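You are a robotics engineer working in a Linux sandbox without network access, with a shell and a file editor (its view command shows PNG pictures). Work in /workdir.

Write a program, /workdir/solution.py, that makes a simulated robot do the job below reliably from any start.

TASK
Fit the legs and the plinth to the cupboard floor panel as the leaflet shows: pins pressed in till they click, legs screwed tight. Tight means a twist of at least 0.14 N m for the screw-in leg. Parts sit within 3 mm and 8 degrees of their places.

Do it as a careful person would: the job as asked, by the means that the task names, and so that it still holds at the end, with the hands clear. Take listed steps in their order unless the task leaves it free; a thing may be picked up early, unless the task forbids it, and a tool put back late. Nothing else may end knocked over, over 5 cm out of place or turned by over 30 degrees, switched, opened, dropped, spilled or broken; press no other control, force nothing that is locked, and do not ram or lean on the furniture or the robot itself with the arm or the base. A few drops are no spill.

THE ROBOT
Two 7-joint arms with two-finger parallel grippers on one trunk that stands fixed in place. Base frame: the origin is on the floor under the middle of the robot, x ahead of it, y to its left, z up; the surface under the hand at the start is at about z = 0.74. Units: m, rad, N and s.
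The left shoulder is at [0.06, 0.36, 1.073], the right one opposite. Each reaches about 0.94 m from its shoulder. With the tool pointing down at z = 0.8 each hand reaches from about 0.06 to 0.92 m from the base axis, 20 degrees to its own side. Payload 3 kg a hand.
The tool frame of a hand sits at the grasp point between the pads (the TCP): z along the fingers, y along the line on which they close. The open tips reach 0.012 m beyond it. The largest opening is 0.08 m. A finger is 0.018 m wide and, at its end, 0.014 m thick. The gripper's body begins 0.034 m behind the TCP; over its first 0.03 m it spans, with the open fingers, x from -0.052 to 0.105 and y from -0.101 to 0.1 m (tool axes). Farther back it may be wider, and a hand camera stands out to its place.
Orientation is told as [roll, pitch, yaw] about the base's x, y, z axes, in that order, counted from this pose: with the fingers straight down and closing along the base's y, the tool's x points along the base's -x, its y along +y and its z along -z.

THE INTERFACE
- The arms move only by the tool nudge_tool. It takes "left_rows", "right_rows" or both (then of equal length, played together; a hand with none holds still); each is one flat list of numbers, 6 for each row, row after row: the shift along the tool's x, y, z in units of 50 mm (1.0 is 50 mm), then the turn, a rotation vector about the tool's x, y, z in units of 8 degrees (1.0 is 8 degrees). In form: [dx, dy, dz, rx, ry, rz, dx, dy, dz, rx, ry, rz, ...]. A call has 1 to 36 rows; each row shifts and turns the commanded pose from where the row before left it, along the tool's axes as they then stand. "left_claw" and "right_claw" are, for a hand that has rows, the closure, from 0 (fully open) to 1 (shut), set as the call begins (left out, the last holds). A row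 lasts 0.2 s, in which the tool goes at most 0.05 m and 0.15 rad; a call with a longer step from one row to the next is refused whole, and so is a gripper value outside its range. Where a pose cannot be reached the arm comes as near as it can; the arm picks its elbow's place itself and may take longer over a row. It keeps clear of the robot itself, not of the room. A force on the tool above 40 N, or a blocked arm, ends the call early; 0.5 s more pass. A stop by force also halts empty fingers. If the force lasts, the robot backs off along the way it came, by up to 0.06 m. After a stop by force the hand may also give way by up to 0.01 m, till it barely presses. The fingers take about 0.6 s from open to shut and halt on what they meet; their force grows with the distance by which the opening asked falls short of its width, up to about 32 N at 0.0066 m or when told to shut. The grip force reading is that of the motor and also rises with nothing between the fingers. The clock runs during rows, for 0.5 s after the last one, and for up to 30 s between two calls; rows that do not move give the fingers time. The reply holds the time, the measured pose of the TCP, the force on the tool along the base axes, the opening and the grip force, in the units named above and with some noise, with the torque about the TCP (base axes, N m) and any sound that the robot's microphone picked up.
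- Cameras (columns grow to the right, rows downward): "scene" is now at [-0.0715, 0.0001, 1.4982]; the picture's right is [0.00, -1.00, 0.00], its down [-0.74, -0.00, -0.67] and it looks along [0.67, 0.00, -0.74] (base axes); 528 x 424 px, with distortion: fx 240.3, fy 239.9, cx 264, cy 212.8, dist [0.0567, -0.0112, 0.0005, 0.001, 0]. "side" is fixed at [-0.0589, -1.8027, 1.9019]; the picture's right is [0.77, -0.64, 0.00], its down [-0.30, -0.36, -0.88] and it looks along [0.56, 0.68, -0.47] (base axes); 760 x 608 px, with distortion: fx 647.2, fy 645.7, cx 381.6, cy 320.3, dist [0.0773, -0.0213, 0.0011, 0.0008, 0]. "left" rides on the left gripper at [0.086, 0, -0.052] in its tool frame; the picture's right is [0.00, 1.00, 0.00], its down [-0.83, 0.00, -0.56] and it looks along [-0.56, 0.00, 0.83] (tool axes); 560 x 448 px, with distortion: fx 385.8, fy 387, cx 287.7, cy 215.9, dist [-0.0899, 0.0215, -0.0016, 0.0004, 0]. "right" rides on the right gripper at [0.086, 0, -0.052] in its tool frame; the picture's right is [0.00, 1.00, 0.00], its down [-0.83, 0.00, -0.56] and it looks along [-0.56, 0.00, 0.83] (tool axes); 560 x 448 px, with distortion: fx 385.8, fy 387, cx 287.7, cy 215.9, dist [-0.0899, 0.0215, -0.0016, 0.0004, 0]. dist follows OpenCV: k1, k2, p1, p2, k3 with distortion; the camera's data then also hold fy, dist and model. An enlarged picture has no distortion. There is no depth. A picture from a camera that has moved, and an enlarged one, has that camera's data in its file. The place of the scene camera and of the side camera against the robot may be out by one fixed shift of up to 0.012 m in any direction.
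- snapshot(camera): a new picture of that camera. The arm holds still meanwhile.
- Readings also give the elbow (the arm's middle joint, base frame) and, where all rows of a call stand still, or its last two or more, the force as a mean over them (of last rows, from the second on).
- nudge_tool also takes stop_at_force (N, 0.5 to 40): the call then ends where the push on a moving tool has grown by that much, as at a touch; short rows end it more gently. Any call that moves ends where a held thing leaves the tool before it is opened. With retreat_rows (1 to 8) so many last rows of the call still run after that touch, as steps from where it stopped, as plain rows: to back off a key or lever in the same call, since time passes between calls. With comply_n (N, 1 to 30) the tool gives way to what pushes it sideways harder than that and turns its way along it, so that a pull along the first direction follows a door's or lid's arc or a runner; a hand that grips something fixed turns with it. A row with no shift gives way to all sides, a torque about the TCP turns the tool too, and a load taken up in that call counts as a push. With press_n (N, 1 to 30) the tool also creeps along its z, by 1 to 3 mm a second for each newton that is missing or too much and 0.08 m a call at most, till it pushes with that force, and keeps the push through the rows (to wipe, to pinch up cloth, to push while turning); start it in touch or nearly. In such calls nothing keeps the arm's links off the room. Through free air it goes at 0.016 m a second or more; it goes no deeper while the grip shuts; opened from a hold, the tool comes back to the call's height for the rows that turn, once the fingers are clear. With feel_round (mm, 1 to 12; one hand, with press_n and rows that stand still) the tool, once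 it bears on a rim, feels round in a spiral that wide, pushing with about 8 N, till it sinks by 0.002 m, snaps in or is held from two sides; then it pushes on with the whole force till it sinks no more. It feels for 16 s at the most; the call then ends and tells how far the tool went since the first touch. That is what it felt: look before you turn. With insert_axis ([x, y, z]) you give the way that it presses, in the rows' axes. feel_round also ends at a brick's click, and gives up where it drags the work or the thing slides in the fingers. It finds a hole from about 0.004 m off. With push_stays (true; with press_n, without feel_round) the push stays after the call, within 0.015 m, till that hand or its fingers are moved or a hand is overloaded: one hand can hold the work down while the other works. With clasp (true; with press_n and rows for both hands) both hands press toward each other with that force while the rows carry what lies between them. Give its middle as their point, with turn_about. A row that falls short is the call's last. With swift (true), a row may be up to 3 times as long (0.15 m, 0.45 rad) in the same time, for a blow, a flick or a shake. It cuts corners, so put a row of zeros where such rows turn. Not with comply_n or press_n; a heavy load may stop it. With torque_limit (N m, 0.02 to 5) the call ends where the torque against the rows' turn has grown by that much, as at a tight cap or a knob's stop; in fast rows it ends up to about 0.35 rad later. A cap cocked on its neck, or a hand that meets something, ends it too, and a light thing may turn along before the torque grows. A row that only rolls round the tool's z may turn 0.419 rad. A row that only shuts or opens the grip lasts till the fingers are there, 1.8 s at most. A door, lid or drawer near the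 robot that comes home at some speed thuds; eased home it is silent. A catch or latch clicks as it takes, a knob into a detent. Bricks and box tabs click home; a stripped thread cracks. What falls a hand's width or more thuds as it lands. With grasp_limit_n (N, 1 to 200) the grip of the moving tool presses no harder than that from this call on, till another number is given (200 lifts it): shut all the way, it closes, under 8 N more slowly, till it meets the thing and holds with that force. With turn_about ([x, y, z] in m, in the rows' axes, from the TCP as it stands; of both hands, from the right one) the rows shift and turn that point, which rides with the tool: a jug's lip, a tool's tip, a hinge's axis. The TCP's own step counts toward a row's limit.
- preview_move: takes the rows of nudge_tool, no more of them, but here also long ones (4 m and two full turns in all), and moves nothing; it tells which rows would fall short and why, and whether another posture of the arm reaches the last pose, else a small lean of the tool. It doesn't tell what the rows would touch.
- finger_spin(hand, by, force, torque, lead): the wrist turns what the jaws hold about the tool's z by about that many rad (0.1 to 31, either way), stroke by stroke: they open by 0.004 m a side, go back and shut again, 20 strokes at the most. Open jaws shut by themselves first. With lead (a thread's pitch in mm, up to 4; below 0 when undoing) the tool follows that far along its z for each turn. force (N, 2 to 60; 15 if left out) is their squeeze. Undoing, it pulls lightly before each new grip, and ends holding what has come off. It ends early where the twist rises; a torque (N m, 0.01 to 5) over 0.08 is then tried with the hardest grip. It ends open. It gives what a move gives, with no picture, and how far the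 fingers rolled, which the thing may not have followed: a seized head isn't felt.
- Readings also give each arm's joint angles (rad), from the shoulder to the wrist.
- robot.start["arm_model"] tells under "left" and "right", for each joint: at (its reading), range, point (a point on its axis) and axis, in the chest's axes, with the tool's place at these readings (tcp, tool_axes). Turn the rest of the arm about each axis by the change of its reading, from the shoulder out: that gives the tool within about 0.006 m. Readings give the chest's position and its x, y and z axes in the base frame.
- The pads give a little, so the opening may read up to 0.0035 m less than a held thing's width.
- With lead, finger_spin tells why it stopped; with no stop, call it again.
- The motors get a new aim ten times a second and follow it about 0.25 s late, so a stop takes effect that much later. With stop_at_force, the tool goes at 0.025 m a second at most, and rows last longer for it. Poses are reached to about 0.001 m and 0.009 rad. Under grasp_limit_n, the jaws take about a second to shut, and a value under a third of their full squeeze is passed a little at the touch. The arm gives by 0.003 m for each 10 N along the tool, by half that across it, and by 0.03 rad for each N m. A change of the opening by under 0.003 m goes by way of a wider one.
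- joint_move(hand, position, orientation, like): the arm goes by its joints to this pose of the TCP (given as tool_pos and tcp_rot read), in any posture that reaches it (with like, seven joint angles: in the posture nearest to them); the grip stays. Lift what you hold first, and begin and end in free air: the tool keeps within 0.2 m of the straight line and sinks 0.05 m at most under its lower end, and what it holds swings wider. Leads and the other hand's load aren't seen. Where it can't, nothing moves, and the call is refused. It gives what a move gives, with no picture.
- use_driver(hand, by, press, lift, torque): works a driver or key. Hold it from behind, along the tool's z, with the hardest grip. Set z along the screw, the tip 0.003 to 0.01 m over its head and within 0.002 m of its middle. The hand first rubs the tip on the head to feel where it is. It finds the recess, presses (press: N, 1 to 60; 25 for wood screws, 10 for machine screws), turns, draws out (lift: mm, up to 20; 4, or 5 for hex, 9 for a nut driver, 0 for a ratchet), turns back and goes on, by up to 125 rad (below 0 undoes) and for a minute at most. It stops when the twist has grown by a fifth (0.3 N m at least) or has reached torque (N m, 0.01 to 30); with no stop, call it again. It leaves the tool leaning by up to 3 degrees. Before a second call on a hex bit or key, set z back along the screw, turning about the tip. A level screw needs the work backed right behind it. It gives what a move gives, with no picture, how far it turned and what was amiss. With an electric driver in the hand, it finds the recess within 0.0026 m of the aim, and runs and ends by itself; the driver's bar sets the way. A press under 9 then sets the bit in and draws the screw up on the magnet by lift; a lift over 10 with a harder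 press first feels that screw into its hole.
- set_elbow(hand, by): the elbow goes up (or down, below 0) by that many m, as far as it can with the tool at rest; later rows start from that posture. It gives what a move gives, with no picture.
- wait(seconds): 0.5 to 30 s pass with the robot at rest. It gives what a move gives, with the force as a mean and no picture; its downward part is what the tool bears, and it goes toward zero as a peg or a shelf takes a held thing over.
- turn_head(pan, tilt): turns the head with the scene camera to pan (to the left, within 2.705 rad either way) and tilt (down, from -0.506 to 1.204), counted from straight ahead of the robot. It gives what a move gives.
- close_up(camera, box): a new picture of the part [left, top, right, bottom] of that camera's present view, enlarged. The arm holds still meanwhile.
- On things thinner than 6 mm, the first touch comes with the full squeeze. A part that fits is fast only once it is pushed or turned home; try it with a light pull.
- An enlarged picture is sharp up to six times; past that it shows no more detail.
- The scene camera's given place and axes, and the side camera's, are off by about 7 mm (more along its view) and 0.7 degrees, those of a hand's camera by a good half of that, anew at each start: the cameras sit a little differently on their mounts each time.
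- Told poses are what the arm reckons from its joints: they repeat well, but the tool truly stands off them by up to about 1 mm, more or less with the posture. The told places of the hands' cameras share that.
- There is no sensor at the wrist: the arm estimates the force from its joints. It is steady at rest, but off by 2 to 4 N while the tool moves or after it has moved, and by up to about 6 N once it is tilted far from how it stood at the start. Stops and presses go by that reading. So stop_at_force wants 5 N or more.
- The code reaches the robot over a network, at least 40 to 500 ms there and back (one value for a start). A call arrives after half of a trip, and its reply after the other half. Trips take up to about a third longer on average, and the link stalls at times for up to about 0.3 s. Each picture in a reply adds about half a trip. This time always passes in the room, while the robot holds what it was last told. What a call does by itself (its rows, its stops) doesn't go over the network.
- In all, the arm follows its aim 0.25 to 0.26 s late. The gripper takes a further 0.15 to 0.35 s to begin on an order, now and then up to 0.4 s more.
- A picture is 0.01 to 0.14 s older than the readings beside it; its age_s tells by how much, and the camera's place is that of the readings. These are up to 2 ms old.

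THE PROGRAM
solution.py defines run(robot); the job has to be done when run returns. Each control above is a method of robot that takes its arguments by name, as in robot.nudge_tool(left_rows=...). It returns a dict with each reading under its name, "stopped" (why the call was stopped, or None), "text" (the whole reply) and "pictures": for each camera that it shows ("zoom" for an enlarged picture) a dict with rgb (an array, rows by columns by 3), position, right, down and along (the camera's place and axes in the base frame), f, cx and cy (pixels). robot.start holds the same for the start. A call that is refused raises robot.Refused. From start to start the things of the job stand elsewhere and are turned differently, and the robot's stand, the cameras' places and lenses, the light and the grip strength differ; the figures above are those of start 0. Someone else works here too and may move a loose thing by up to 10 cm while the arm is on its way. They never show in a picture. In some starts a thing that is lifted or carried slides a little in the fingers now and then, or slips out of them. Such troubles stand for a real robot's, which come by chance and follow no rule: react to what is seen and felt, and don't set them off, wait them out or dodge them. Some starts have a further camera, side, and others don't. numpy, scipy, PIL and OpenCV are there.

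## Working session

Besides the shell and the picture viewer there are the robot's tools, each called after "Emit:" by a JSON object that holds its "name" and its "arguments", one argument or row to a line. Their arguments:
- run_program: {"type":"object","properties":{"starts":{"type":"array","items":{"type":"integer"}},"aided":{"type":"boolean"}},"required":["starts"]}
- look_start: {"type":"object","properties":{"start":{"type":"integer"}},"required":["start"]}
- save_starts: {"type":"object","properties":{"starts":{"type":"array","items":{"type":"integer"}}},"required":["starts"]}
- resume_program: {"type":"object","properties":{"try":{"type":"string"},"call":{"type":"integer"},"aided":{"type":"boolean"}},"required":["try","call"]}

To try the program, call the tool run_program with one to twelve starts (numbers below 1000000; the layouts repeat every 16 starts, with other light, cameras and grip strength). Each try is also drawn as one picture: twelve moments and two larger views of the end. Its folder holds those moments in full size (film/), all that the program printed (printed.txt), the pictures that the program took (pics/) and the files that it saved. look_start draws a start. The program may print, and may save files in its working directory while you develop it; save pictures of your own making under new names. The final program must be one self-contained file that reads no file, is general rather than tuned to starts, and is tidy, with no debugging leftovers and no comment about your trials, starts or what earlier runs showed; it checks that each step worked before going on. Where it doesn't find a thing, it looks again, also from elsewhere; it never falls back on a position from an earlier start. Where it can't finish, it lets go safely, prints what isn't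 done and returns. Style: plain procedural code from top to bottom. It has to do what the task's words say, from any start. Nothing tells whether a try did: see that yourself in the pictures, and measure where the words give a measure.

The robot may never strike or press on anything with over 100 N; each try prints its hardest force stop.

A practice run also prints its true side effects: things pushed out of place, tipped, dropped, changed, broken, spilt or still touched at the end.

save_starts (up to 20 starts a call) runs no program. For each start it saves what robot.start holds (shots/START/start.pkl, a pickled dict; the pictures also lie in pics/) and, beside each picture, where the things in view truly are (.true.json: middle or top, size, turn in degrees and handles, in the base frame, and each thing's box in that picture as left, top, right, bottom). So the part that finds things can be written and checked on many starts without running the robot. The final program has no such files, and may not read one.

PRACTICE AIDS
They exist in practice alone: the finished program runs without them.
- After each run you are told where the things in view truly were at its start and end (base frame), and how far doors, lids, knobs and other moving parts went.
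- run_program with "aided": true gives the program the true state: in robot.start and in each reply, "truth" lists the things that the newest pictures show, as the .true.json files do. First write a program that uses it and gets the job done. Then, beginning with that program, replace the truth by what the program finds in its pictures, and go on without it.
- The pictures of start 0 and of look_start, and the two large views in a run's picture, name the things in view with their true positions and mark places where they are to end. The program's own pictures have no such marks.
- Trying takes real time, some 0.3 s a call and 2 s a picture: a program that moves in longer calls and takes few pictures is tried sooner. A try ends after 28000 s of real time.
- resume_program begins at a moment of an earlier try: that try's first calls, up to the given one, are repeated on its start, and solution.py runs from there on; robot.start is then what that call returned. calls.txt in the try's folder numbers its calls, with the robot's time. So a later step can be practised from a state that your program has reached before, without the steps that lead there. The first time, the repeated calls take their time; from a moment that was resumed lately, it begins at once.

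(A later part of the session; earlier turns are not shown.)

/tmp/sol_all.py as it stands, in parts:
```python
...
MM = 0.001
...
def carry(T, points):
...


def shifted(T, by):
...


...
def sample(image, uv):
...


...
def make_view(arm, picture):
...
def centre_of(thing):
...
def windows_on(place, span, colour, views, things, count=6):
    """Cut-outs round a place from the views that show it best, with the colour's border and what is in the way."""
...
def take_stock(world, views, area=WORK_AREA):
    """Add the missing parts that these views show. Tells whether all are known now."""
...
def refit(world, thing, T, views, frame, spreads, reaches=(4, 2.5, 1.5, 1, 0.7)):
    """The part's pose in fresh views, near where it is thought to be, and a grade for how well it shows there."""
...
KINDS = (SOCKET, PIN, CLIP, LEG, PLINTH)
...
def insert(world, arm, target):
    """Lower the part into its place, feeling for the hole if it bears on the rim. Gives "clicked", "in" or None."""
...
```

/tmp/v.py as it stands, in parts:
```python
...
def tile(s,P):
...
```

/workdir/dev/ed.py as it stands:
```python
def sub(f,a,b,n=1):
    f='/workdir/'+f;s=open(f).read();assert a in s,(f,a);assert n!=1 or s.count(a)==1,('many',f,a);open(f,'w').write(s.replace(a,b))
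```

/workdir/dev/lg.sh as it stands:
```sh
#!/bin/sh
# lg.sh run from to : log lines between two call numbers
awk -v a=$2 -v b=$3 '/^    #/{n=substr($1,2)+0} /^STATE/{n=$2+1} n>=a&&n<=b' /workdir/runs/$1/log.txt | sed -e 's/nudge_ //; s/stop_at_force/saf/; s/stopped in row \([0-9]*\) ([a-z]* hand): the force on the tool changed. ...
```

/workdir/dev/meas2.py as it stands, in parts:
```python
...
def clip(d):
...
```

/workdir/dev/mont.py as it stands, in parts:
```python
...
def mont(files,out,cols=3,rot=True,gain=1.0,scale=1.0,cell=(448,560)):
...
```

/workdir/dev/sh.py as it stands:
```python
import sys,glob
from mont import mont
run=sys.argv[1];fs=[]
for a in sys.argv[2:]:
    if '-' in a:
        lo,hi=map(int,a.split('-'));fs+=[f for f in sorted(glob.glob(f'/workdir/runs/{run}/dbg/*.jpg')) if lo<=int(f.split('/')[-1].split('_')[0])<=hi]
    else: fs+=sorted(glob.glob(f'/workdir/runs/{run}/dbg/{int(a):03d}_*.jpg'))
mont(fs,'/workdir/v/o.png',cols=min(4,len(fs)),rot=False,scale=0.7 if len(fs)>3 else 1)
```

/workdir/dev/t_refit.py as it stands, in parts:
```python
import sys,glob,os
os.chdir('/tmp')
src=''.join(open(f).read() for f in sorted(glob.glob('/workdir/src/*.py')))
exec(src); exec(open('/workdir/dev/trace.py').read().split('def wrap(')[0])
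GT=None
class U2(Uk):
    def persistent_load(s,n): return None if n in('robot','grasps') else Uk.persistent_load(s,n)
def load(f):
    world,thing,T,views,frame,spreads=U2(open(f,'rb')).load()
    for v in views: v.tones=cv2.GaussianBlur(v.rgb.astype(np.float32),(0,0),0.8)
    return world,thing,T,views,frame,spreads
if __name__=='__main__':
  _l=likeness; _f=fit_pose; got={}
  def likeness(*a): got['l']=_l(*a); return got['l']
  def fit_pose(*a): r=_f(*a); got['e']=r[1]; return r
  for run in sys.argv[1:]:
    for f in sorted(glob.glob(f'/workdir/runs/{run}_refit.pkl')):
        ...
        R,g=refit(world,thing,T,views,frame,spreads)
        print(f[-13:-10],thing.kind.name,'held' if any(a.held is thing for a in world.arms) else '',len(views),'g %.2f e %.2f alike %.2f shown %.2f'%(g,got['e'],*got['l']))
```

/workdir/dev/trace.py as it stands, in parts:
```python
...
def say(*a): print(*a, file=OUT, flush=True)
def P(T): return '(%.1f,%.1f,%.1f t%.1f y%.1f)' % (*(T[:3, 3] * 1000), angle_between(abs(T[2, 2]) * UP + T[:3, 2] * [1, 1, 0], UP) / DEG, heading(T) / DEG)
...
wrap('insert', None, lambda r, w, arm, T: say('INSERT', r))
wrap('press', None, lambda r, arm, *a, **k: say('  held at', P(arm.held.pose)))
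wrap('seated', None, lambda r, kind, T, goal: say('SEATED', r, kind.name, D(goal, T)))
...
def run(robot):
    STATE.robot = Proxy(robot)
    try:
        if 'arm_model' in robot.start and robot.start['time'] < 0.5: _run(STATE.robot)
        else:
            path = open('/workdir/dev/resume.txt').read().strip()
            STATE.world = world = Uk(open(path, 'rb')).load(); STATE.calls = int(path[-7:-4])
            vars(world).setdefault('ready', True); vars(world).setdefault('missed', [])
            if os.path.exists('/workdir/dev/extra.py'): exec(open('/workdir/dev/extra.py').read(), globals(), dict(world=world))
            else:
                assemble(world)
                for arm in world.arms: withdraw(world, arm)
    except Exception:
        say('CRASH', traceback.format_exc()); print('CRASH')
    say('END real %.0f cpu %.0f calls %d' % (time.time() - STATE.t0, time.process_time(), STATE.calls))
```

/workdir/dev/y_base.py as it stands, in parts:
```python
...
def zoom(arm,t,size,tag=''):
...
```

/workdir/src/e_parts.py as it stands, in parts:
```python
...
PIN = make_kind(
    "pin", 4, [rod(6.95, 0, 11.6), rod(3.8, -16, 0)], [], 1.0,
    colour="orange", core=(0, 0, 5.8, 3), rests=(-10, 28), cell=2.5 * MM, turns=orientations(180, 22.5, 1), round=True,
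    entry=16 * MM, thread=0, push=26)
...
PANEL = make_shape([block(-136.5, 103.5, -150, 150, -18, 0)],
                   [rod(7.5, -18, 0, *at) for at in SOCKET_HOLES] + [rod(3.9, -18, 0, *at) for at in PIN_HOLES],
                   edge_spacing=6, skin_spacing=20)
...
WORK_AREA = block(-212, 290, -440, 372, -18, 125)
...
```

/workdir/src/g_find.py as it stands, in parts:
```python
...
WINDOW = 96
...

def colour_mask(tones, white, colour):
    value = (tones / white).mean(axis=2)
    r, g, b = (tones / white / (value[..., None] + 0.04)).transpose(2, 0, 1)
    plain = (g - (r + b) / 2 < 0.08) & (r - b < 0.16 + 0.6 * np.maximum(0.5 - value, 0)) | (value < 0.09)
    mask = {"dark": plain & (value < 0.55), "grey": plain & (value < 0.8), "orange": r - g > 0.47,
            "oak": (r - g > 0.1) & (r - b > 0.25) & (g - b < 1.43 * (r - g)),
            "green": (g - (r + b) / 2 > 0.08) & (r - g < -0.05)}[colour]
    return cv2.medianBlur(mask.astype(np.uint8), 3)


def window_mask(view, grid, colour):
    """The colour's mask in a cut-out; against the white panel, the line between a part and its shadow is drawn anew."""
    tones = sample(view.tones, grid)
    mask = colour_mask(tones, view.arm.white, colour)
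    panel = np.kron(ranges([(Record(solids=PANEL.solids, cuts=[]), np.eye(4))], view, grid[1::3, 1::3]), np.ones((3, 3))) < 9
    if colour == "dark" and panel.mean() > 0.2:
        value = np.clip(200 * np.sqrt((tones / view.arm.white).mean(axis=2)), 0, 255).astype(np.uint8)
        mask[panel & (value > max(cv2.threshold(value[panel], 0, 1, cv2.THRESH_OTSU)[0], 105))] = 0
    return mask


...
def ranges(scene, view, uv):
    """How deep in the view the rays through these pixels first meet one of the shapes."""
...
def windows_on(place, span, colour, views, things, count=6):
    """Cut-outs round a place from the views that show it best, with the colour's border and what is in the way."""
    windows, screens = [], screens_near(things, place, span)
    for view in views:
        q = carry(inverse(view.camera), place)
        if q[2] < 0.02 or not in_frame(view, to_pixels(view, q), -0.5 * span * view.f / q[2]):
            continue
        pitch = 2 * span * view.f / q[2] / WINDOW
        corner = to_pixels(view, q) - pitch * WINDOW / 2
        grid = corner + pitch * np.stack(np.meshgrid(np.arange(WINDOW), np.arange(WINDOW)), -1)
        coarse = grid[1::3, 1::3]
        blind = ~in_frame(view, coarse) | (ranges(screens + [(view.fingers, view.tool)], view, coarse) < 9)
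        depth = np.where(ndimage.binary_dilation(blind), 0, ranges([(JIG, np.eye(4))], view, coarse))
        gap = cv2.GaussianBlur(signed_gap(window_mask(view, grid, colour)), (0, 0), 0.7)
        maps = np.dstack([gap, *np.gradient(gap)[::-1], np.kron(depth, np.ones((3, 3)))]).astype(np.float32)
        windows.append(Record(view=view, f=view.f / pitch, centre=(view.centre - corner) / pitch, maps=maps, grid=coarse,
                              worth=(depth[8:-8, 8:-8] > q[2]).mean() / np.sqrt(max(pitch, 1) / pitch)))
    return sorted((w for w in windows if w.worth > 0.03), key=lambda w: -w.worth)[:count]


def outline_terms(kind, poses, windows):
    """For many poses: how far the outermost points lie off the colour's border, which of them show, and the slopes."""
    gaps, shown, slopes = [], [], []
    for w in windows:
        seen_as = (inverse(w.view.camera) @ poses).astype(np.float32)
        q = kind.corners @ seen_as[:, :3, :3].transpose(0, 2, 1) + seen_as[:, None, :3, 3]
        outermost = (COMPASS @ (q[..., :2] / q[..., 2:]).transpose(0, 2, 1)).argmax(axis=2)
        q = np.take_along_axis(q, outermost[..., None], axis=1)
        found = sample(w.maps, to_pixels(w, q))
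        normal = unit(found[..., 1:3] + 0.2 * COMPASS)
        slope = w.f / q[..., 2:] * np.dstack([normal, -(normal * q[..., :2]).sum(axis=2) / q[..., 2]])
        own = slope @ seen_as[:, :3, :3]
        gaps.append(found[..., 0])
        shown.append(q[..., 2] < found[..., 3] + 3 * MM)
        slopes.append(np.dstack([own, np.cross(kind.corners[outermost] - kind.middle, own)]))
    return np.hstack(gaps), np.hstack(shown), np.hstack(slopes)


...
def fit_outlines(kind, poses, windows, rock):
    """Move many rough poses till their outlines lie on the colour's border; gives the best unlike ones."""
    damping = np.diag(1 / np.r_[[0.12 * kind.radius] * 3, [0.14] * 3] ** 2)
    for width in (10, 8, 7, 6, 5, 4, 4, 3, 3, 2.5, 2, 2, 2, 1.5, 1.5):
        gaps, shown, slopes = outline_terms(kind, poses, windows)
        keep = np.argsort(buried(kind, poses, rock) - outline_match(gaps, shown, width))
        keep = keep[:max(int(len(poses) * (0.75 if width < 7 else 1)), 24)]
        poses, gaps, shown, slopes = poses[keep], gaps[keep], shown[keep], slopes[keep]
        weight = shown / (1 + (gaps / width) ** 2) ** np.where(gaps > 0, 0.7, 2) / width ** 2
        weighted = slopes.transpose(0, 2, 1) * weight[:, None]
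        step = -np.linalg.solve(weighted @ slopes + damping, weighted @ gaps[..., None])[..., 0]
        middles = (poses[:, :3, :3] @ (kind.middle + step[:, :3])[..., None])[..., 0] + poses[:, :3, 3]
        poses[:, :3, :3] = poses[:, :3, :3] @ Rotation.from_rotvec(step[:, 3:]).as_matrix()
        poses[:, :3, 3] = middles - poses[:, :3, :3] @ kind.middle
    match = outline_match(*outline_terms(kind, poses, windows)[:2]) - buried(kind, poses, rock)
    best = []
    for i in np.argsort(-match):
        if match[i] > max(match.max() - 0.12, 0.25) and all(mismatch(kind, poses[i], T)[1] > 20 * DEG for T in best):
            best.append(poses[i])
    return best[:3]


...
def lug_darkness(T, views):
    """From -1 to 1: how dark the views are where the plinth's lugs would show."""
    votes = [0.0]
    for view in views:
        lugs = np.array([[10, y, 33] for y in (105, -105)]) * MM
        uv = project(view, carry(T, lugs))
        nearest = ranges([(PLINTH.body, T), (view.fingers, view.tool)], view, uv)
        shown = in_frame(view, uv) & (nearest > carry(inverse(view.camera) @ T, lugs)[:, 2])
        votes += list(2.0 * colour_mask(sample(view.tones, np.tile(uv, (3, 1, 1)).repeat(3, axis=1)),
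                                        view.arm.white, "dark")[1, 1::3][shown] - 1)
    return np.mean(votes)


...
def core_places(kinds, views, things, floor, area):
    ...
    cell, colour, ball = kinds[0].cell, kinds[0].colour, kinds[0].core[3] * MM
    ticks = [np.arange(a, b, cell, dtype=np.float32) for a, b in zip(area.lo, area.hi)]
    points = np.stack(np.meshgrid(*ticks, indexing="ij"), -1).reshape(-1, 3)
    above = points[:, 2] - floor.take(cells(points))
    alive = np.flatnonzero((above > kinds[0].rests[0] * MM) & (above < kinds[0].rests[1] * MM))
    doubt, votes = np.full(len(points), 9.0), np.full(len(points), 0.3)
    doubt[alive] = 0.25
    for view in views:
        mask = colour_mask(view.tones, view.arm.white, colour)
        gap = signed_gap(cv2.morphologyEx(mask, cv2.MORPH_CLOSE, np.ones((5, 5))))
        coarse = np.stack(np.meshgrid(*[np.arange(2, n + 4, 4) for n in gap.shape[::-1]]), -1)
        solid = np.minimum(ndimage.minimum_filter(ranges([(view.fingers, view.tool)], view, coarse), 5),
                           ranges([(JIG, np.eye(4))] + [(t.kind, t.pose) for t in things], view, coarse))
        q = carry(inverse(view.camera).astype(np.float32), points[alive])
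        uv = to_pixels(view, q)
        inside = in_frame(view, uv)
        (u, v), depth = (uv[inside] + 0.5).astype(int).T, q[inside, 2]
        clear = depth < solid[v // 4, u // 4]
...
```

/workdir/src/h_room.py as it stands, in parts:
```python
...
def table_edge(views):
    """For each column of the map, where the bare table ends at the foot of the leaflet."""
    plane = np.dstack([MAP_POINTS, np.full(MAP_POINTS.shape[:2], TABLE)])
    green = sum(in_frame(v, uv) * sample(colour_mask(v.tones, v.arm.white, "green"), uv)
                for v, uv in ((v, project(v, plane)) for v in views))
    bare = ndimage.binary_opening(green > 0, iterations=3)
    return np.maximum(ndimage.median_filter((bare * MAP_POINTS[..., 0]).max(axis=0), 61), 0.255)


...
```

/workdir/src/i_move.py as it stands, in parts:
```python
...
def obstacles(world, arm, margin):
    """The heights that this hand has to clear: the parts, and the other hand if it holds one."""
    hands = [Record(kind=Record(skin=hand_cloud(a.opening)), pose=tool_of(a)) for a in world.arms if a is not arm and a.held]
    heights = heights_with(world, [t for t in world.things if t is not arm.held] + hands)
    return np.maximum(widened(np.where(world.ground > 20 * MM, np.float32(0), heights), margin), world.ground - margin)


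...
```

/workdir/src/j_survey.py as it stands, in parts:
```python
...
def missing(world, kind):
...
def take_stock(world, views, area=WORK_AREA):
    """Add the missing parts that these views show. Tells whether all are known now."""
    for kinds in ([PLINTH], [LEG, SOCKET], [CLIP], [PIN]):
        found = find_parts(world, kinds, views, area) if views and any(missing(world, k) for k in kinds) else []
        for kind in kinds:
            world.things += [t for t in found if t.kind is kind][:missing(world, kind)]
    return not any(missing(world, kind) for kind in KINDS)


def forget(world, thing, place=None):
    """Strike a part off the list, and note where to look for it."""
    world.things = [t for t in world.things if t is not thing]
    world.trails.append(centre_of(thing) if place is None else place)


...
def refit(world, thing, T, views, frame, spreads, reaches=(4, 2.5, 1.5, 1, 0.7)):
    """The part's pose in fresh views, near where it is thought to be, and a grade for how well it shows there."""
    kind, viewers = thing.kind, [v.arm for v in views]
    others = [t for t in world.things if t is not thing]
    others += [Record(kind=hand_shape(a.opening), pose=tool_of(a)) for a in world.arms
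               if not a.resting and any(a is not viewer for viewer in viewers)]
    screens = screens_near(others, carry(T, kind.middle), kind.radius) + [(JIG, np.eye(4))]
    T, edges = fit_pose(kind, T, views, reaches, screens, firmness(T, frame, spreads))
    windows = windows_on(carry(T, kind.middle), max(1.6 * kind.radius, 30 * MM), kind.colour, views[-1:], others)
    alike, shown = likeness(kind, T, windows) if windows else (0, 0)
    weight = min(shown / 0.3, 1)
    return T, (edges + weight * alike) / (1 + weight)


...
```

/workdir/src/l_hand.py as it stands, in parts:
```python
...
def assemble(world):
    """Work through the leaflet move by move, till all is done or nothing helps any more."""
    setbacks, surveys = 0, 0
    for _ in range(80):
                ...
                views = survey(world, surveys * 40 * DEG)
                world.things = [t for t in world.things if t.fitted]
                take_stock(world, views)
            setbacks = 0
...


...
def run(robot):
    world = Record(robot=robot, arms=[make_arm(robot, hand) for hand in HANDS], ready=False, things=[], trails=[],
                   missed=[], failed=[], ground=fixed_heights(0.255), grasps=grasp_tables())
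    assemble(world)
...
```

```bash
cd /workdir/dev; export OMP_NUM_THREADS=1 OPENBLAS_NUM_THREADS=1; python - <<'E'
s=open('t_refit.py').read()
s=s.replace("""        print(f[-13:-10],thing.kind.name,'held' if any(a.held is thing for a in world.arms) else '',len(views),'g %.2f e %.2f alike %.2f shown %.2f'%(g,got['e'],*got['l']))""",
"""        o='g %.2f e %.2f alike %.2f shown %.2f'%(g,got['e'],*got['l']);neg=[]
        for d in ((0.03,0,0),(0,0.03,0),(-0.012,0,0)):
            got['l']=(0,0);g=refit(world,thing,shifted(T,d),views,frame,spreads)[1];neg.append('%.2f/%.2f'%(got['e'],got['l'][0]))
        print(f.split('start')[1][:2],f[-13:-10],thing.kind.name,'held' if any(a.held is thing for a in world.arms) else '',len(views),o,'neg',*neg)""")
open('t_refit.py','w').write(s)
E
python t_refit.py '019*/dbg/*'
```

```text
16 105 socket  2 g 0.24 e 0.45 alike 0.03 shown 0.99 neg 0.19/-0.21 0.21/-0.23 0.23/0.05
16 302 plinth held 1 g 0.96 e 0.98 alike 0.94 shown 0.23 neg 0.21/-0.35 0.55/-0.93 0.25/0.46
16 308 plinth  1 g 0.91 e 0.92 alike 0.90 shown 0.19 neg 0.23/0.01 0.44/-0.39 0.16/0.80
16 442 clip held 1 g 0.55 e 0.76 alike 0.34 shown 0.30 neg 0.26/-0.17 0.35/0.25 0.33/-0.09
16 455 clip  2 g 0.41 e 0.85 alike -0.22 shown 0.21 neg 0.24/0.18 0.22/0.07 0.38/-0.17
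16 484 clip held 1 g 0.58 e 0.79 alike 0.38 shown 0.43 neg 0.33/0.01 0.32/0.08 0.28/0.04
16 493 clip held 1 g 0.60 e 0.84 alike 0.36 shown 0.43 neg 0.32/0.03 0.30/0.09 0.35/0.01
16 500 clip held 1 g 0.57 e 0.85 alike 0.29 shown 0.42 neg 0.31/0.06 0.33/0.10 0.38/0.02
16 512 clip held 1 g 0.28 e 0.79 alike -0.22 shown 0.79 neg 0.22/-0.67 0.24/-0.23 0.31/-0.11
16 518 clip  1 g 0.35 e 0.72 alike -0.03 shown 0.99 neg 0.26/-0.24 0.25/-0.38 0.29/-0.34
17 315 plinth held 1 g 0.94 e 0.95 alike 0.93 shown 0.27 neg 0.27/-0.04 0.51/-0.32 0.10/0.36
17 321 plinth  1 g 0.78 e 0.62 alike 0.94 shown 0.39 neg 0.21/0.11 0.12/-0.41 0.09/0.69
17 395 clip held 1 g 0.59 e 0.72 alike 0.46 shown 0.31 neg 0.42/-0.36 0.29/-0.35 0.34/0.10
17 410 clip  2 g 0.50 e 0.74 alike -0.04 shown 0.13 neg 0.28/0.44 0.14/0.01 0.33/0.29
18 220 pin held 1 g 0.00 e 0.00 alike 0.00 shown 0.00 neg 0.00/0.00 0.00/0.00 0.00/0.00
20 224 plinth held 1 g 0.95 e 0.95 alike 0.94 shown 0.22 neg 0.15/-0.31 0.14/-0.58 0.04/0.31
20 229 plinth  1 g 0.82 e 0.70 alike 0.94 shown 0.30 neg 0.25/0.20 0.37/-0.18 0.50/0.93
20 359 clip  2 g 0.28 e 0.69 alike -0.21 shown 0.24 neg 0.12/0.43 0.11/-0.04 0.27/-0.13
21 281 pin held 1 g 0.77 e 0.72 alike 0.84 shown 0.24 neg 0.40/0.07 0.51/0.00 0.78/-0.57
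21 286 pin held 1 g 0.45 e 0.51 alike 0.00 shown 0.04 neg 0.39/0.00 0.47/0.24 0.42/0.00
21 351 clip held 1 g 0.47 e 0.82 alike 0.12 shown 0.85 neg 0.30/-0.03 0.24/-0.50 0.28/-0.03
21 353 clip held 1 g 0.57 e 0.83 alike 0.31 shown 0.68 neg 0.21/-0.57 0.18/-0.31 0.36/0.02
21 364 clip  2 g 0.28 e 0.84 alike -0.37 shown 0.25 neg 0.20/0.32 0.14/0.17 0.26/-0.38
21 376 clip  1 g 0.18 e 0.15 alike 0.22 shown 0.31 neg 0.31/-0.21 0.20/0.00 0.12/0.02
22 136 leg held 1 g 0.66 e 0.64 alike 0.68 shown 0.37 neg 0.45/-0.34 0.29/0.41 0.30/0.44
22 138 leg held 1 g 0.47 e 0.63 alike 0.31 shown 0.36 neg 0.42/-0.31 0.31/-0.18 0.27/0.15
22 141 leg held 1 g 0.55 e 0.76 alike 0.35 shown 0.72 neg 0.19/-0.02 0.34/0.03 0.41/0.17
22 143 leg held 2 g 0.59 e 0.74 alike 0.43 shown 0.74 neg 0.22/-0.16 0.34/-0.11 0.39/0.27
22 250 plinth held 1 g 0.94 e 0.95 alike 0.94 shown 0.24 neg 0.95/0.92 0.28/-0.77 0.95/0.95
22 256 plinth  1 g 0.84 e 0.81 alike 0.88 shown 0.27 neg 0.65/0.91 0.12/-0.40 0.63/0.94
23 238 plinth held 1 g 0.95 e 0.97 alike 0.93 shown 0.21 neg 0.20/-0.45 0.10/-0.95 0.08/0.55
23 246 plinth  1 g 0.91 e 0.88 alike 0.94 shown 0.25 neg 0.13/-0.05 0.44/-0.56 0.14/0.29
23 305 clip held 1 g 0.60 e 0.81 alike 0.40 shown 0.30 neg 0.35/-0.31 0.33/0.13 0.34/0.00
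23 317 clip  2 g 0.27 e 0.79 alike -0.44 shown 0.22 neg 0.17/-0.50 0.22/-0.05 0.38/-0.19
23 414 clip held 1 g 0.60 e 0.82 alike 0.36 shown 0.28 neg 0.29/-0.11 0.25/-0.03 0.35/-0.00
23 424 clip held 1 g 0.32 e 0.80 alike -0.19 shown 0.29 neg 0.23/-0.31 0.27/-0.02 0.36/0.09
23 459 clip held 1 g 0.57 e 0.80 alike 0.33 shown 0.30 neg 0.35/-0.41 0.33/0.18 0.37/-0.09
```

```bash
cd /workdir/dev; export OMP_NUM_THREADS=1 OPENBLAS_NUM_THREADS=1; cat > t_x.py <<'E'
from t_refit import *
rows=[]
for r in ('16/dbg/455','16/dbg/518','16/dbg/512','21/dbg/364','21/dbg/351','23/dbg/317','23/dbg/424','17/dbg/410'):
    world,thing,T,views,frame,spreads=load(f'/workdir/runs/019_start{r}_refit.pkl');v=views[-1]
    w=windows_on(carry(T,thing.kind.middle),1.6*thing.kind.radius,'grey',[v],[])[0]
    grid=cv2.resize(w.grid.astype(np.float32),(160,160));t=sample(v.tones,grid)/v.arm.white;val=t.mean(2);rr,gg,b=(t/(val[...,None]+0.04)).transpose(2,0,1)
    a=np.clip(t[...,::-1]*200,0,255);rb=np.clip(128+(rr-b)*800,0,255);m=cv2.resize((w.maps[...,0]<0)*255.,(160,160))
    rows.append(np.vstack([a,np.dstack([rb]*3),np.dstack([m]*3)]))
cv2.imwrite('/workdir/v/o.png',np.hstack(rows).astype(np.uint8))
E
python t_x.py
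```

```text
(no output)
```

View /workdir/v/o.png

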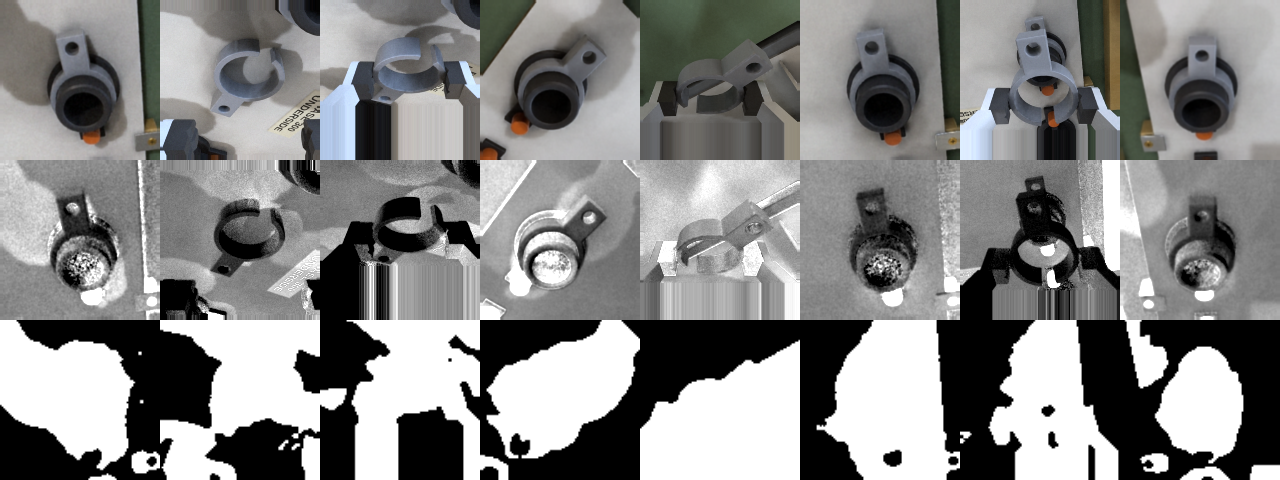

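```bash
cd /workdir/dev; export OMP_NUM_THREADS=1 OPENBLAS_NUM_THREADS=1; python - <<'E'
from ed import sub
sub('src/g_find.py','''    """The colour's mask in a cut-out; against the white panel, the line between a part and its shadow is drawn anew."""
    tones = sample(view.tones, grid)
    mask = colour_mask(tones, view.arm.white, colour)
    panel = np.kron(ranges([(Record(solids=PANEL.solids, cuts=[]), np.eye(4))], view, grid[1::3, 1::3]), np.ones((3, 3))) < 9
    if colour == "dark" and panel.mean() > 0.2:
        value = np.clip(200 * np.sqrt((tones / view.arm.white).mean(axis=2)), 0, 255).astype(np.uint8)
        mask[panel & (value > max(cv2.threshold(value[panel], 0, 1, cv2.THRESH_OTSU)[0], 105))] = 0
    return mask
''','''    """The colour's mask at a grid of pixels; against the white panel, a part is told from its shadow anew."""
    tones = sample(view.tones, grid) / view.arm.white
    mask, value = colour_mask(tones, colour), tones.mean(axis=2)
    panel = ranges([(Record(solids=PANEL.solids, cuts=[]), np.eye(4))], view, grid[1::3, 1::3])
    panel = cv2.resize(panel, mask.shape[::-1], interpolation=cv2.INTER_NEAREST) < 9
    if colour == "dark" and panel.mean() > 0.2:
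        shade = np.clip(200 * np.sqrt(value), 0, 255).astype(np.uint8)
        mask[panel & (shade > max(cv2.threshold(shade[panel], 0, 1, cv2.THRESH_OTSU)[0], 105))] = 0
    if colour == "grey" and panel.mean() > 0.1:
        warmth = cv2.blur((tones[..., 0] - tones[..., 2]) / (value + 0.04), (3, 3))
        mask[panel & (warmth > np.median(warmth[panel]) - 0.035) & (value > 0.3)] = 0
    return mask


def pixel_grid(columns, rows):
    return np.stack(np.meshgrid(np.arange(columns), np.arange(rows)), -1)
''')
sub('src/g_find.py','''def colour_mask(tones, white, colour):
    value = (tones / white).mean(axis=2)
    r, g, b = (tones / white / (value[..., None] + 0.04)).transpose(2, 0, 1)
''','''def colour_mask(tones, colour):
    """Where a picture, scaled so that the panel's white is 1, has that colour."""
    value = tones.mean(axis=2)
    r, g, b = (tones / (value[..., None] + 0.04)).transpose(2, 0, 1)
''')
sub('src/g_find.py','corner + pitch * np.stack(np.meshgrid(np.arange(WINDOW), np.arange(WINDOW)), -1)','corner + pitch * pixel_grid(WINDOW, WINDOW)')
sub('src/g_find.py','''        votes += list(2.0 * colour_mask(sample(view.tones, np.tile(uv, (3, 1, 1)).repeat(3, axis=1)),
                                        view.arm.white, "dark")[1, 1::3][shown] - 1)
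''','''        patches = sample(view.tones, np.tile(uv, (3, 1, 1)).repeat(3, axis=1)) / view.arm.white
        votes += list(2.0 * colour_mask(patches, "dark")[1, 1::3][shown] - 1)
''')
sub('src/g_find.py','''        mask = colour_mask(view.tones, view.arm.white, colour)
''','''        mask = window_mask(view, pixel_grid(*view.rgb.shape[1::-1]), colour)
''')
sub('src/h_room.py','colour_mask(v.tones, v.arm.white, "green")','colour_mask(v.tones / v.arm.white, "green")')
sub('src/g_find.py','''seen_as[:, None, :3, 3]
''','''seen_as[:, None, :3, 3]
        q[..., 2] = np.maximum(q[..., 2], 0.03)
''')
sub('src/g_find.py','np.linalg.solve(weighted @ slopes + damping,','np.linalg.solve(weighted.astype(float) @ slopes + damping,')
sub('src/j_survey.py','''    return T, (edges + weight * alike) / (1 + weight)''','''    return T, max((edges + weight * alike) / (1 + weight), 0 if kind is PIN else edges - 0.12)''')
E
ls ../runs/019_start16/pics | sed -n '1,6p;300,304p'; python -c "
import json,glob;f=sorted(glob.glob('/workdir/runs/019_start16/pics/*.json'))[100];print(f,open(f).read()[:600])"; sed -n '518,530p' ../runs/019_start16/calls.txt | cut -c1-100; python t_refit.py '019*/dbg/*' | grep clip
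```

```text
000_left.json
000_left.png
000_right.json
000_right.png
000_scene.json
000_scene.png
577_zoom.png
579_zoom.json
579_zoom.png
582_zoom.json
582_zoom.png
/workdir/runs/019_start16/pics/370_zoom.json {"position": [0.6891, -0.1331, 0.939], "right": [0.1691, 0.9856, -0.002], "down": [0.8129, -0.1383, 0.5657], "along": [0.5573, -0.0972, -0.8246], "f": 357.5, "cx": 288.5, "cy": 213.1, "age_s": 0.033}
518 1221.6 s close_up
519 1223.1 s wait
520 1224.9 s nudge_tool
521 1226.2 s wait
522 1230.9 s nudge_tool
523 1231.2 s close_up
524 1236.6 s nudge_tool
525 1236.9 s close_up
526 1242.0 s nudge_tool
527 1242.3 s close_up
528 1269.6 s nudge_tool
529 1269.9 s close_up
530 1275.6 s nudge_tool
16 442 clip held 1 g 0.85 e 0.76 alike 0.94 shown 0.30 neg 0.26/0.08 0.35/0.11 0.33/0.48
16 455 clip  2 g 0.87 e 0.85 alike 0.89 shown 0.21 neg 0.24/0.00 0.22/0.00 0.38/0.58
16 484 clip held 1 g 0.78 e 0.79 alike 0.77 shown 0.43 neg 0.33/0.11 0.32/0.08 0.28/0.16
16 493 clip held 1 g 0.75 e 0.84 alike 0.66 shown 0.43 neg 0.32/0.10 0.30/0.09 0.35/0.07
16 500 clip held 1 g 0.76 e 0.85 alike 0.67 shown 0.42 neg 0.31/0.16 0.33/0.10 0.38/0.13
16 512 clip held 1 g 0.85 e 0.79 alike 0.91 shown 0.79 neg 0.22/-0.05 0.24/0.06 0.31/0.31
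16 518 clip  1 g 0.74 e 0.72 alike 0.75 shown 0.99 neg 0.26/0.07 0.25/0.05 0.29/-0.09
17 395 clip held 1 g 0.60 e 0.72 alike 0.46 shown 0.31 neg 0.42/-0.36 0.29/-0.35 0.34/0.10
17 410 clip  2 g 0.80 e 0.74 alike 0.93 shown 0.13 neg 0.28/0.00 0.14/0.00 0.33/0.41
20 359 clip  2 g 0.73 e 0.69 alike 0.77 shown 0.24 neg 0.12/0.00 0.11/0.00 0.27/0.53
21 351 clip held 1 g 0.70 e 0.82 alike 0.12 shown 0.85 neg 0.30/-0.03 0.24/-0.50 0.28/-0.03
21 353 clip held 1 g 0.71 e 0.83 alike 0.57 shown 0.68 neg 0.21/0.29 0.18/0.02 0.36/0.27
21 364 clip  2 g 0.78 e 0.84 alike 0.71 shown 0.25 neg 0.20/0.04 0.14/0.00 0.26/0.42
21 376 clip  1 g 0.07 e 0.15 alike 0.00 shown 0.31 neg 0.31/0.00 0.20/0.00 0.12/0.00
23 305 clip held 1 g 0.89 e 0.81 alike 0.97 shown 0.30 neg 0.35/-0.26 0.33/0.00 0.34/0.31
23 317 clip  2 g 0.80 e 0.79 alike 0.82 shown 0.22 neg 0.17/0.00 0.22/0.06 0.38/0.56
23 414 clip held 1 g 0.82 e 0.82 alike 0.83 shown 0.28 neg 0.29/-0.08 0.25/0.08 0.35/0.25
23 424 clip held 1 g 0.81 e 0.80 alike 0.83 shown 0.29 neg 0.23/-0.05 0.27/0.05 0.36/0.25
23 459 clip held 1 g 0.89 e 0.80 alike 0.97 shown 0.30 neg 0.35/-0.28 0.33/0.08 0.37/0.14
```

```bash
cd /workdir/dev; export OMP_NUM_THREADS=1 OPENBLAS_NUM_THREADS=1; cat > t_search.py <<'E'
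# t_search.py run refit-call lo hi [x y]: replay a search; the world comes from a refit/state pickle, views from pics lo..hi
from t_refit import *
import json,re
def views_of(run,world,lo,hi):
    hand={};h='l'
    for l in open(f'/workdir/runs/{run}/log.txt'):
        m=re.match(r'    #(\d+) \d+s (\w)',l)
        if m: hand[int(m.group(1))]=m.group(2)
    out=[]
    for n in range(lo,hi+1):
        f=f'/workdir/runs/{run}/pics/{n:03d}_zoom'
        if os.path.exists(f+'.png'):
            p=json.load(open(f+'.json'));p['rgb']=cv2.imread(f+'.png')[...,::-1].copy()
            arm=world.arms[hand[max(k for k in hand if k<n)]=='r'];arm.opening=0.08;out.append(make_view(arm,p));out[-1].n=n
    return out
if __name__=='__main__':
  for a in sys.argv[1:]:
    run,st,lo,hi,kind,x,y=a.split(',');f=f'/workdir/runs/{run}/dbg/'
    world=load(f+f'{int(st):03d}_refit.pkl')[0] if os.path.exists(f+f'{int(st):03d}_refit.pkl') else U2(open(f+f'state{int(st):03d}.pkl','rb')).load()
    place=np.array([float(x),float(y),0])*MM
    t=min((t for t in world.things if t.kind.name==kind),key=lambda t:np.linalg.norm(centre_of(t)-place));world.things=[u for u in world.things if u is not t]
    known=list(world.things);views=views_of(run,world,int(lo),int(hi))
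    area=Record(lo=np.maximum(place-0.14,WORK_AREA.lo),hi=np.minimum(place+0.14,WORK_AREA.hi));t0=time.time()
    r=take_stock(world,views,area)
    print(a,len(views),r,'was',P(t.pose),[(u.kind.name,P(u.pose),round(u.grade,2)) for u in world.things if not any(u is k for k in known)],'%.0fs'%(time.time()-t0),flush=True)
E
grep -A1 '^FORGET' ../runs/019_start2[123]/log.txt | grep FORGET | cut -c12-; python t_search.py 019_start16,518,522,527,clip,-58,19 019_start16,455,456,462,clip,-61,105 019_start16,308,309,315,plinth,-59,259 019_start21,376,377,383,clip,-61,105 019_start22,256,257,263,plinth,-40,240 019_start22,318,321,327,clip,110,320 019_start23,317,318,324,clip,-61,105
```

```text
_start21/log.txt:FORGET clip (-61.8,-104.9,5.9 t0.3 y-0.8)
_start21/log.txt:FORGET clip (37.8,-109.7,-0.8 t4.1 y137.9)
_start22/log.txt:FORGET plinth (-40.0,240.6,-2.5 t0.4 y-90.1)
_start22/log.txt:FORGET clip (117.7,324.9,-17.1 t0.2 y13.6)
_start23/log.txt:FORGET plinth (-59.3,259.6,1.7 t0.2 y120.0)
_start23/log.txt:FORGET clip (-61.6,104.4,5.9 t0.1 y-0.2)
_start23/log.txt:FORGET clip (113.4,245.9,-16.9 t0.0 y34.7)
019_start16,518,522,527,clip,-58,19 2 False was (-59.9,31.3,1.2 t0.1 y90.0) [('clip', '(-32.6,189.0,9.8 t33.7 y20.8)', np.float64(0.73)), ('clip', '(-30.1,170.3,5.7 t30.7 y27.5)', np.float64(0.65))] 5s
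019_start16,455,456,462,clip,-61,105 0 False was (-61.6,104.6,5.7 t0.0 y0.1) [] 0s
019_start16,308,309,315,plinth,-59,259 1 False was (-59.3,259.4,-1.4 t0.1 y120.0) [] 0s
019_start21,376,377,383,clip,-61,105 2 True was (-59.9,104.3,6.0 t0.1 y-0.6) [('clip', '(-159.6,83.9,18.9 t39.7 y-18.2)', np.float64(0.5))] 8s
019_start22,256,257,263,plinth,-40,240 3 False was (-40.0,240.6,-2.5 t0.4 y-90.1) [] 1s
019_start22,318,321,327,clip,110,320 3 False was (117.7,324.9,-17.1 t0.2 y13.6) [] 1s
019_start23,317,318,324,clip,-61,105 0 False was (-61.6,104.4,5.9 t0.1 y-0.2) [] 0s
```

```bash
cd /workdir/dev; ls ../runs/019_start22/pics | grep png | tr '\n' ' ' | sed 's/_zoom.png//g' | cut -c1-700; python - <<'E'
import glob,os
from mont import mont
fs=[f for f in sorted(glob.glob('/workdir/runs/019_start22/pics/*zoom.png')) if 256<=int(os.path.basename(f)[:3])<=263 or 319<=int(os.path.basename(f)[:3])<=334]
print(fs);mont(fs[:8],'/workdir/v/o.png',cols=4,rot=False,scale=0.6)
E
```

```text
000_left.png 000_right.png 000_scene.png 000_side.png 004 007 009 012 014 017 019 022 025 028 030 033 036 041 043 046 048 051 053 055 060 063 065 068 072 076 078 086 088 096 098 101 103 111 113 121 123 125 127 135 137 145 147 151 153 164 166 169 171 186 188 193 196 198 205 207 215 217 221 223 233 236 237 248 250 258 260 261 274 276 285 288 294 299 301 303 306 308 310 313 315 322 324 325 338 340 347 349 350 362 367 369 372 374 376 378 381 383 392 394 395 403 405 407 410 412 414 416 419 421 423 426 428 430 432 435 437 439 441 445 447 450 452 454 456 458 460 464 466 468 470 472 475 477 479 483 485 487 489 492 494 496 498 500 503 507 509 511 513 515 517 521 523 525 527 529 532 534 536 539 541 54
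['/workdir/runs/019_start22/pics/258_zoom.png', '/workdir/runs/019_start22/pics/260_zoom.png', '/workdir/runs/019_start22/pics/261_zoom.png', '/workdir/runs/019_start22/pics/322_zoom.png', '/workdir/runs/019_start22/pics/324_zoom.png', '/workdir/runs/019_start22/pics/325_zoom.png']
```

View /workdir/v/o.png

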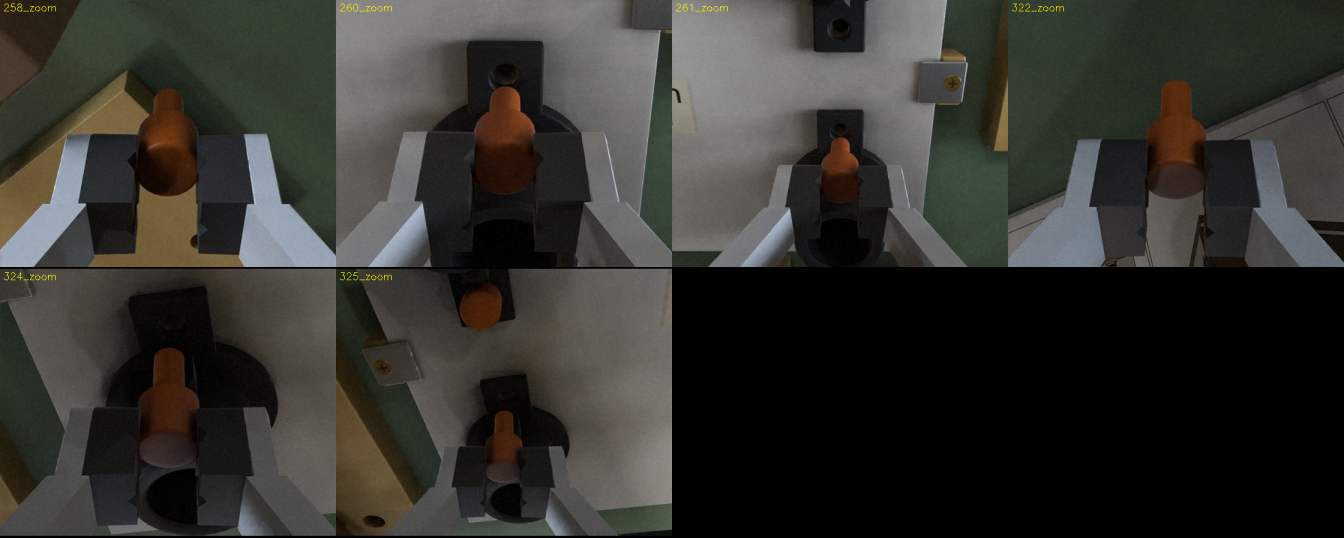

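```bash
cd /workdir/dev; export OMP_NUM_THREADS=1 OPENBLAS_NUM_THREADS=1; python - <<'E'
s=open('t_search.py').read()
s=s.replace("""        f=f'/workdir/runs/{run}/pics/{n:03d}_zoom'
        if os.path.exists(f+'.png'):""","""        f=PICS(run).get(n,'none')
        if os.path.exists(f+'.png'):""")
s=s.replace("def views_of","""from sh import PICS
def views_of""")
s=s.replace("from t_refit import *","import sys;sys.path.insert(0,'/workdir/dev')\nfrom t_refit import *")
open('t_search.py','w').write(s)
open('sh.py','w').write('''import sys,glob,os
from mont import mont
def PICS(run):
    calls=[int(l.split()[0]) for l in open(f'/workdir/runs/{run}/calls.txt') if 'close_up' in l]
    files=sorted(glob.glob(f'/workdir/runs/{run}/pics/*_zoom.png'),key=lambda f:int(os.path.basename(f).split('_')[0]))
    assert len(calls)==len(files),(len(calls),len(files))
    return {c:f[:-4] for c,f in zip(calls,files)}
if __name__=='__main__':
  fs=[]
  for a in sys.argv[1:]:
    if 'start' in a: run=a;continue
    raw=a[0]=='p';a=a.lstrip('p');lo,hi=map(int,(a+'-'+a).split('-')[:2])
    if raw: fs+=[f+'.png' for c,f in PICS(run).items() if lo<=c<=hi]
    else: fs+=[f for f in sorted(glob.glob(f'/workdir/runs/{run}/dbg/*.jpg')) if lo<=int(f.split('/')[-1].split('_')[0])<=hi]
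  mont(fs,'/workdir/v/o.png',cols=min(4,len(fs)),rot=False,scale=0.6 if len(fs)>3 else 0.8)
''')
E
python t_search.py 019_start16,518,522,527,clip,-58,19 019_start16,455,456,462,clip,-61,105 019_start16,308,309,315,plinth,-59,259 019_start21,376,377,383,clip,-61,105 019_start22,256,257,263,plinth,-40,240 019_start22,318,321,327,clip,110,320 019_start23,317,318,324,clip,-61,105; python sh.py 019_start22 p320-327
```

```text
019_start16,518,522,527,clip,-58,19 3 False was (-59.9,31.3,1.2 t0.1 y90.0) [('clip', '(-58.9,30.6,0.5 t0.4 y89.8)', np.float64(0.8))] 9s
019_start16,455,456,462,clip,-61,105 2 False was (-61.6,104.6,5.7 t0.0 y0.1) [('clip', '(-61.1,104.5,5.7 t0.7 y0.4)', np.float64(0.74))] 5s
019_start16,308,309,315,plinth,-59,259 2 True was (-59.3,259.4,-1.4 t0.1 y120.0) [('plinth', '(-79.5,239.3,-3.1 t4.7 y119.9)', np.float64(0.67))] 4s
019_start21,376,377,383,clip,-61,105 1 False was (-59.9,104.3,6.0 t0.1 y-0.6) [] 1s
019_start22,256,257,263,plinth,-40,240 2 False was (-40.0,240.6,-2.5 t0.4 y-90.1) [] 9s
019_start22,318,321,327,clip,110,320 2 False was (117.7,324.9,-17.1 t0.2 y13.6) [] 4s
019_start23,317,318,324,clip,-61,105 2 False was (-61.6,104.4,5.9 t0.1 y-0.2) [('clip', '(-61.9,104.1,6.0 t0.9 y-0.3)', np.float64(0.83))] 5s
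```

View /workdir/v/o.png

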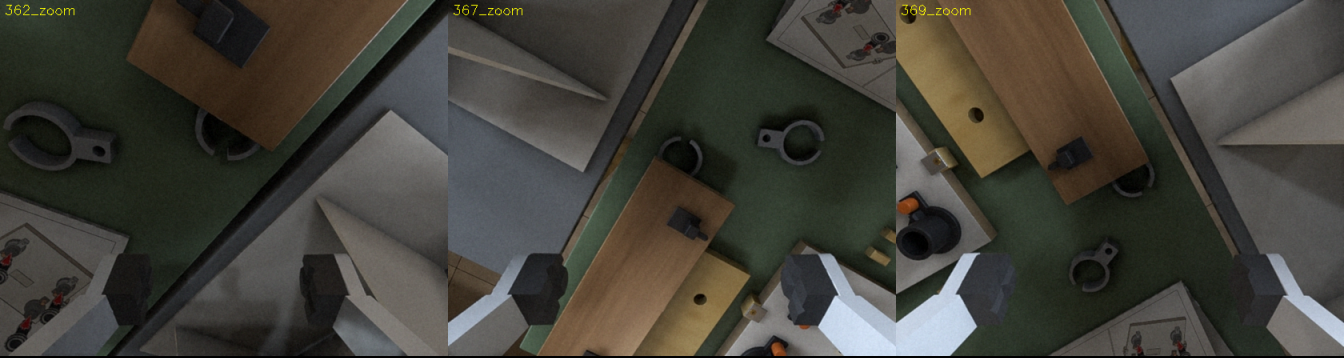

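```bash
cd /workdir/dev; export OMP_NUM_THREADS=1 OPENBLAS_NUM_THREADS=1; python - <<'E'
from ed import sub
sub('src/j_survey.py','''    """Strike a part off the list, and note where to look for it."""
    world.things = [t for t in world.things if t is not thing]
''','''    """Strike a part off the list, and note where to look for it; till it is found, the hands keep off its old place."""
    world.things = [t for t in world.things if t is not thing]
    world.ghosts += [thing] * (place is None)
''')
sub('src/j_survey.py','''    return not any(missing(world, kind) for kind in KINDS)''','''    world.ghosts = [t for t in world.ghosts if missing(world, t.kind)]
    return not any(missing(world, kind) for kind in KINDS)''')
sub('src/i_move.py','if t is not arm.held] + hands)','if t is not arm.held] + world.ghosts + hands)')
sub('src/l_hand.py','missed=[], failed=[],','ghosts=[], missed=[], failed=[],')
sub('src/l_hand.py','''                world.things = [t for t in world.things if t.fitted]
''','''                world.ghosts += [t for t in world.things if not t.fitted]
                world.things = [t for t in world.things if t.fitted]
''')
sub('dev/trace.py',"vars(world).setdefault('missed', [])","vars(world).setdefault('missed', []); vars(world).setdefault('ghosts', [])")
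sub('dev/trace.py',"say('  held at', P(arm.held.pose))","arm.held and say('  held at', P(arm.held.pose))")
s=open('t_search.py').read().replace("known=list","world.ghosts=[];known=list");open('t_search.py','w').write(s)
E
python t_search.py 019_start22,256,257,264,plinth,-40,240 019_start16,308,309,317,plinth,-59,259  019_start17,321,322,329,plinth,-59,259 019_start20,229,230,237,plinth,-59,259 019_start23,246,247,254,plinth,-59,259; ../dev/lg.sh 019_start18 112 121 190
```

```text
019_start22,256,257,264,plinth,-40,240 2 False was (-40.0,240.6,-2.5 t0.4 y-90.1) [] 9s
019_start16,308,309,317,plinth,-59,259 3 False was (-59.3,259.4,-1.4 t0.1 y120.0) [] 12s
019_start17,321,322,329,plinth,-59,259 2 True was (-59.1,259.6,-0.6 t0.0 y119.9) [('plinth', '(20.8,287.0,-1.9 t0.4 y-60.1)', np.float64(0.71))] 7s
019_start20,229,230,237,plinth,-59,259 2 True was (-59.9,259.7,-2.5 t0.1 y120.0) [('plinth', '(14.8,282.3,-2.8 t1.9 y-60.0)', np.float64(0.64))] 7s
019_start23,246,247,254,plinth,-59,259 2 True was (-59.3,259.6,1.7 t0.2 y120.0) [('plinth', '(7.0,282.1,-3.2 t0.7 y-57.5)', np.float64(0.69))] 2s
#112 259s l rows=1 claw=1.0 (-125.8,304.8,27.6 t0.5 y34.3) F [ 1.5 -0.1 0.4] o37.4 
#113 261s l rows=5 saf=16 (-126.4,304.7,59.3 t0.5 y34.3) F [ 1.7 -0.2 -1.2] o37.4 
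#114 262s l rows=4 (-126.4,305.1,89.4 t0.5 y34.3) F [ 0.6 -0.9 0.2] o37.4 
 refit socket grade 0.87 (-125.8,304.2,60.9 t0.3 y4.0) moved [ 0.4 0. 0.4 -0. 0. 0.2]
 refit socket grade 0.87 (-125.8,304.2,60.9 t0.2 y4.0) moved [ 0.4 0. 0.4 -0. -0. 0.2]
 grip [-0. 0. 28.5] axis [ 0.3 -0. -100. ]
#116 269s l rows=27 (61.6,-104.8,72.1 t0.1 y-149.6) F [ 0.6 -0.9 0.3] o37.4 
 refit socket grade 0.79 (61.6,-105.0,43.8 t0.8 y-179.9) moved [ 0.1 -0. 0. -0.1 -0.6 0.1]
 refit socket grade 0.79 (61.6,-104.9,43.8 t0.9 y-179.9) moved [ 0.2 -0. 0. -0.1 -0.7 0.1]
 grip [-0.2 0. 28.5] axis [ 1.3 -0.2 -100. ]
 lineup mouth (61.5,-105.0,0.0 t0.0 y180.0) seat (61.5,-105.0,0.0 t0.0 y180.0)
#118 270s l rows=4 (61.5,-105.4,45.5 t0.9 y-149.6) F [ 1.4 -1.3 2.1] o0.0 
#119 271s l rows=8 saf=7 (61.5,-105.4,45.7 t1.0 y-149.6) F [ 1.3 -1.4 1.7] o0.0 stopped in row 1 (left hand): the held thing left the tool; the commanded pose is now the measured one
#120 286s l rows=3 press_n=14 feel_round=2.5 (66.7,-98.8,45.3 t0.8 y-149.6) F [ 0.7 0.2 -0.6] o14.0 the left tool went since the first touch: [0.0047, 0.0067, 0.0] | stops so far: 1, the har
 held at (66.5,-98.9,16.8 t0.0 y-179.9)
FORGET socket (66.5,-98.9,16.8 t0.0 y-179.9)
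SETBACK a socket has slipped out of the left hand
#121 288s r wait seconds=0.5 (-241.1,-450.5,291.8 t0.3 y-179.9) F [ 0. -0.3 -1.3] o80.0 stops so far: 1, the hardest at 40 N
```

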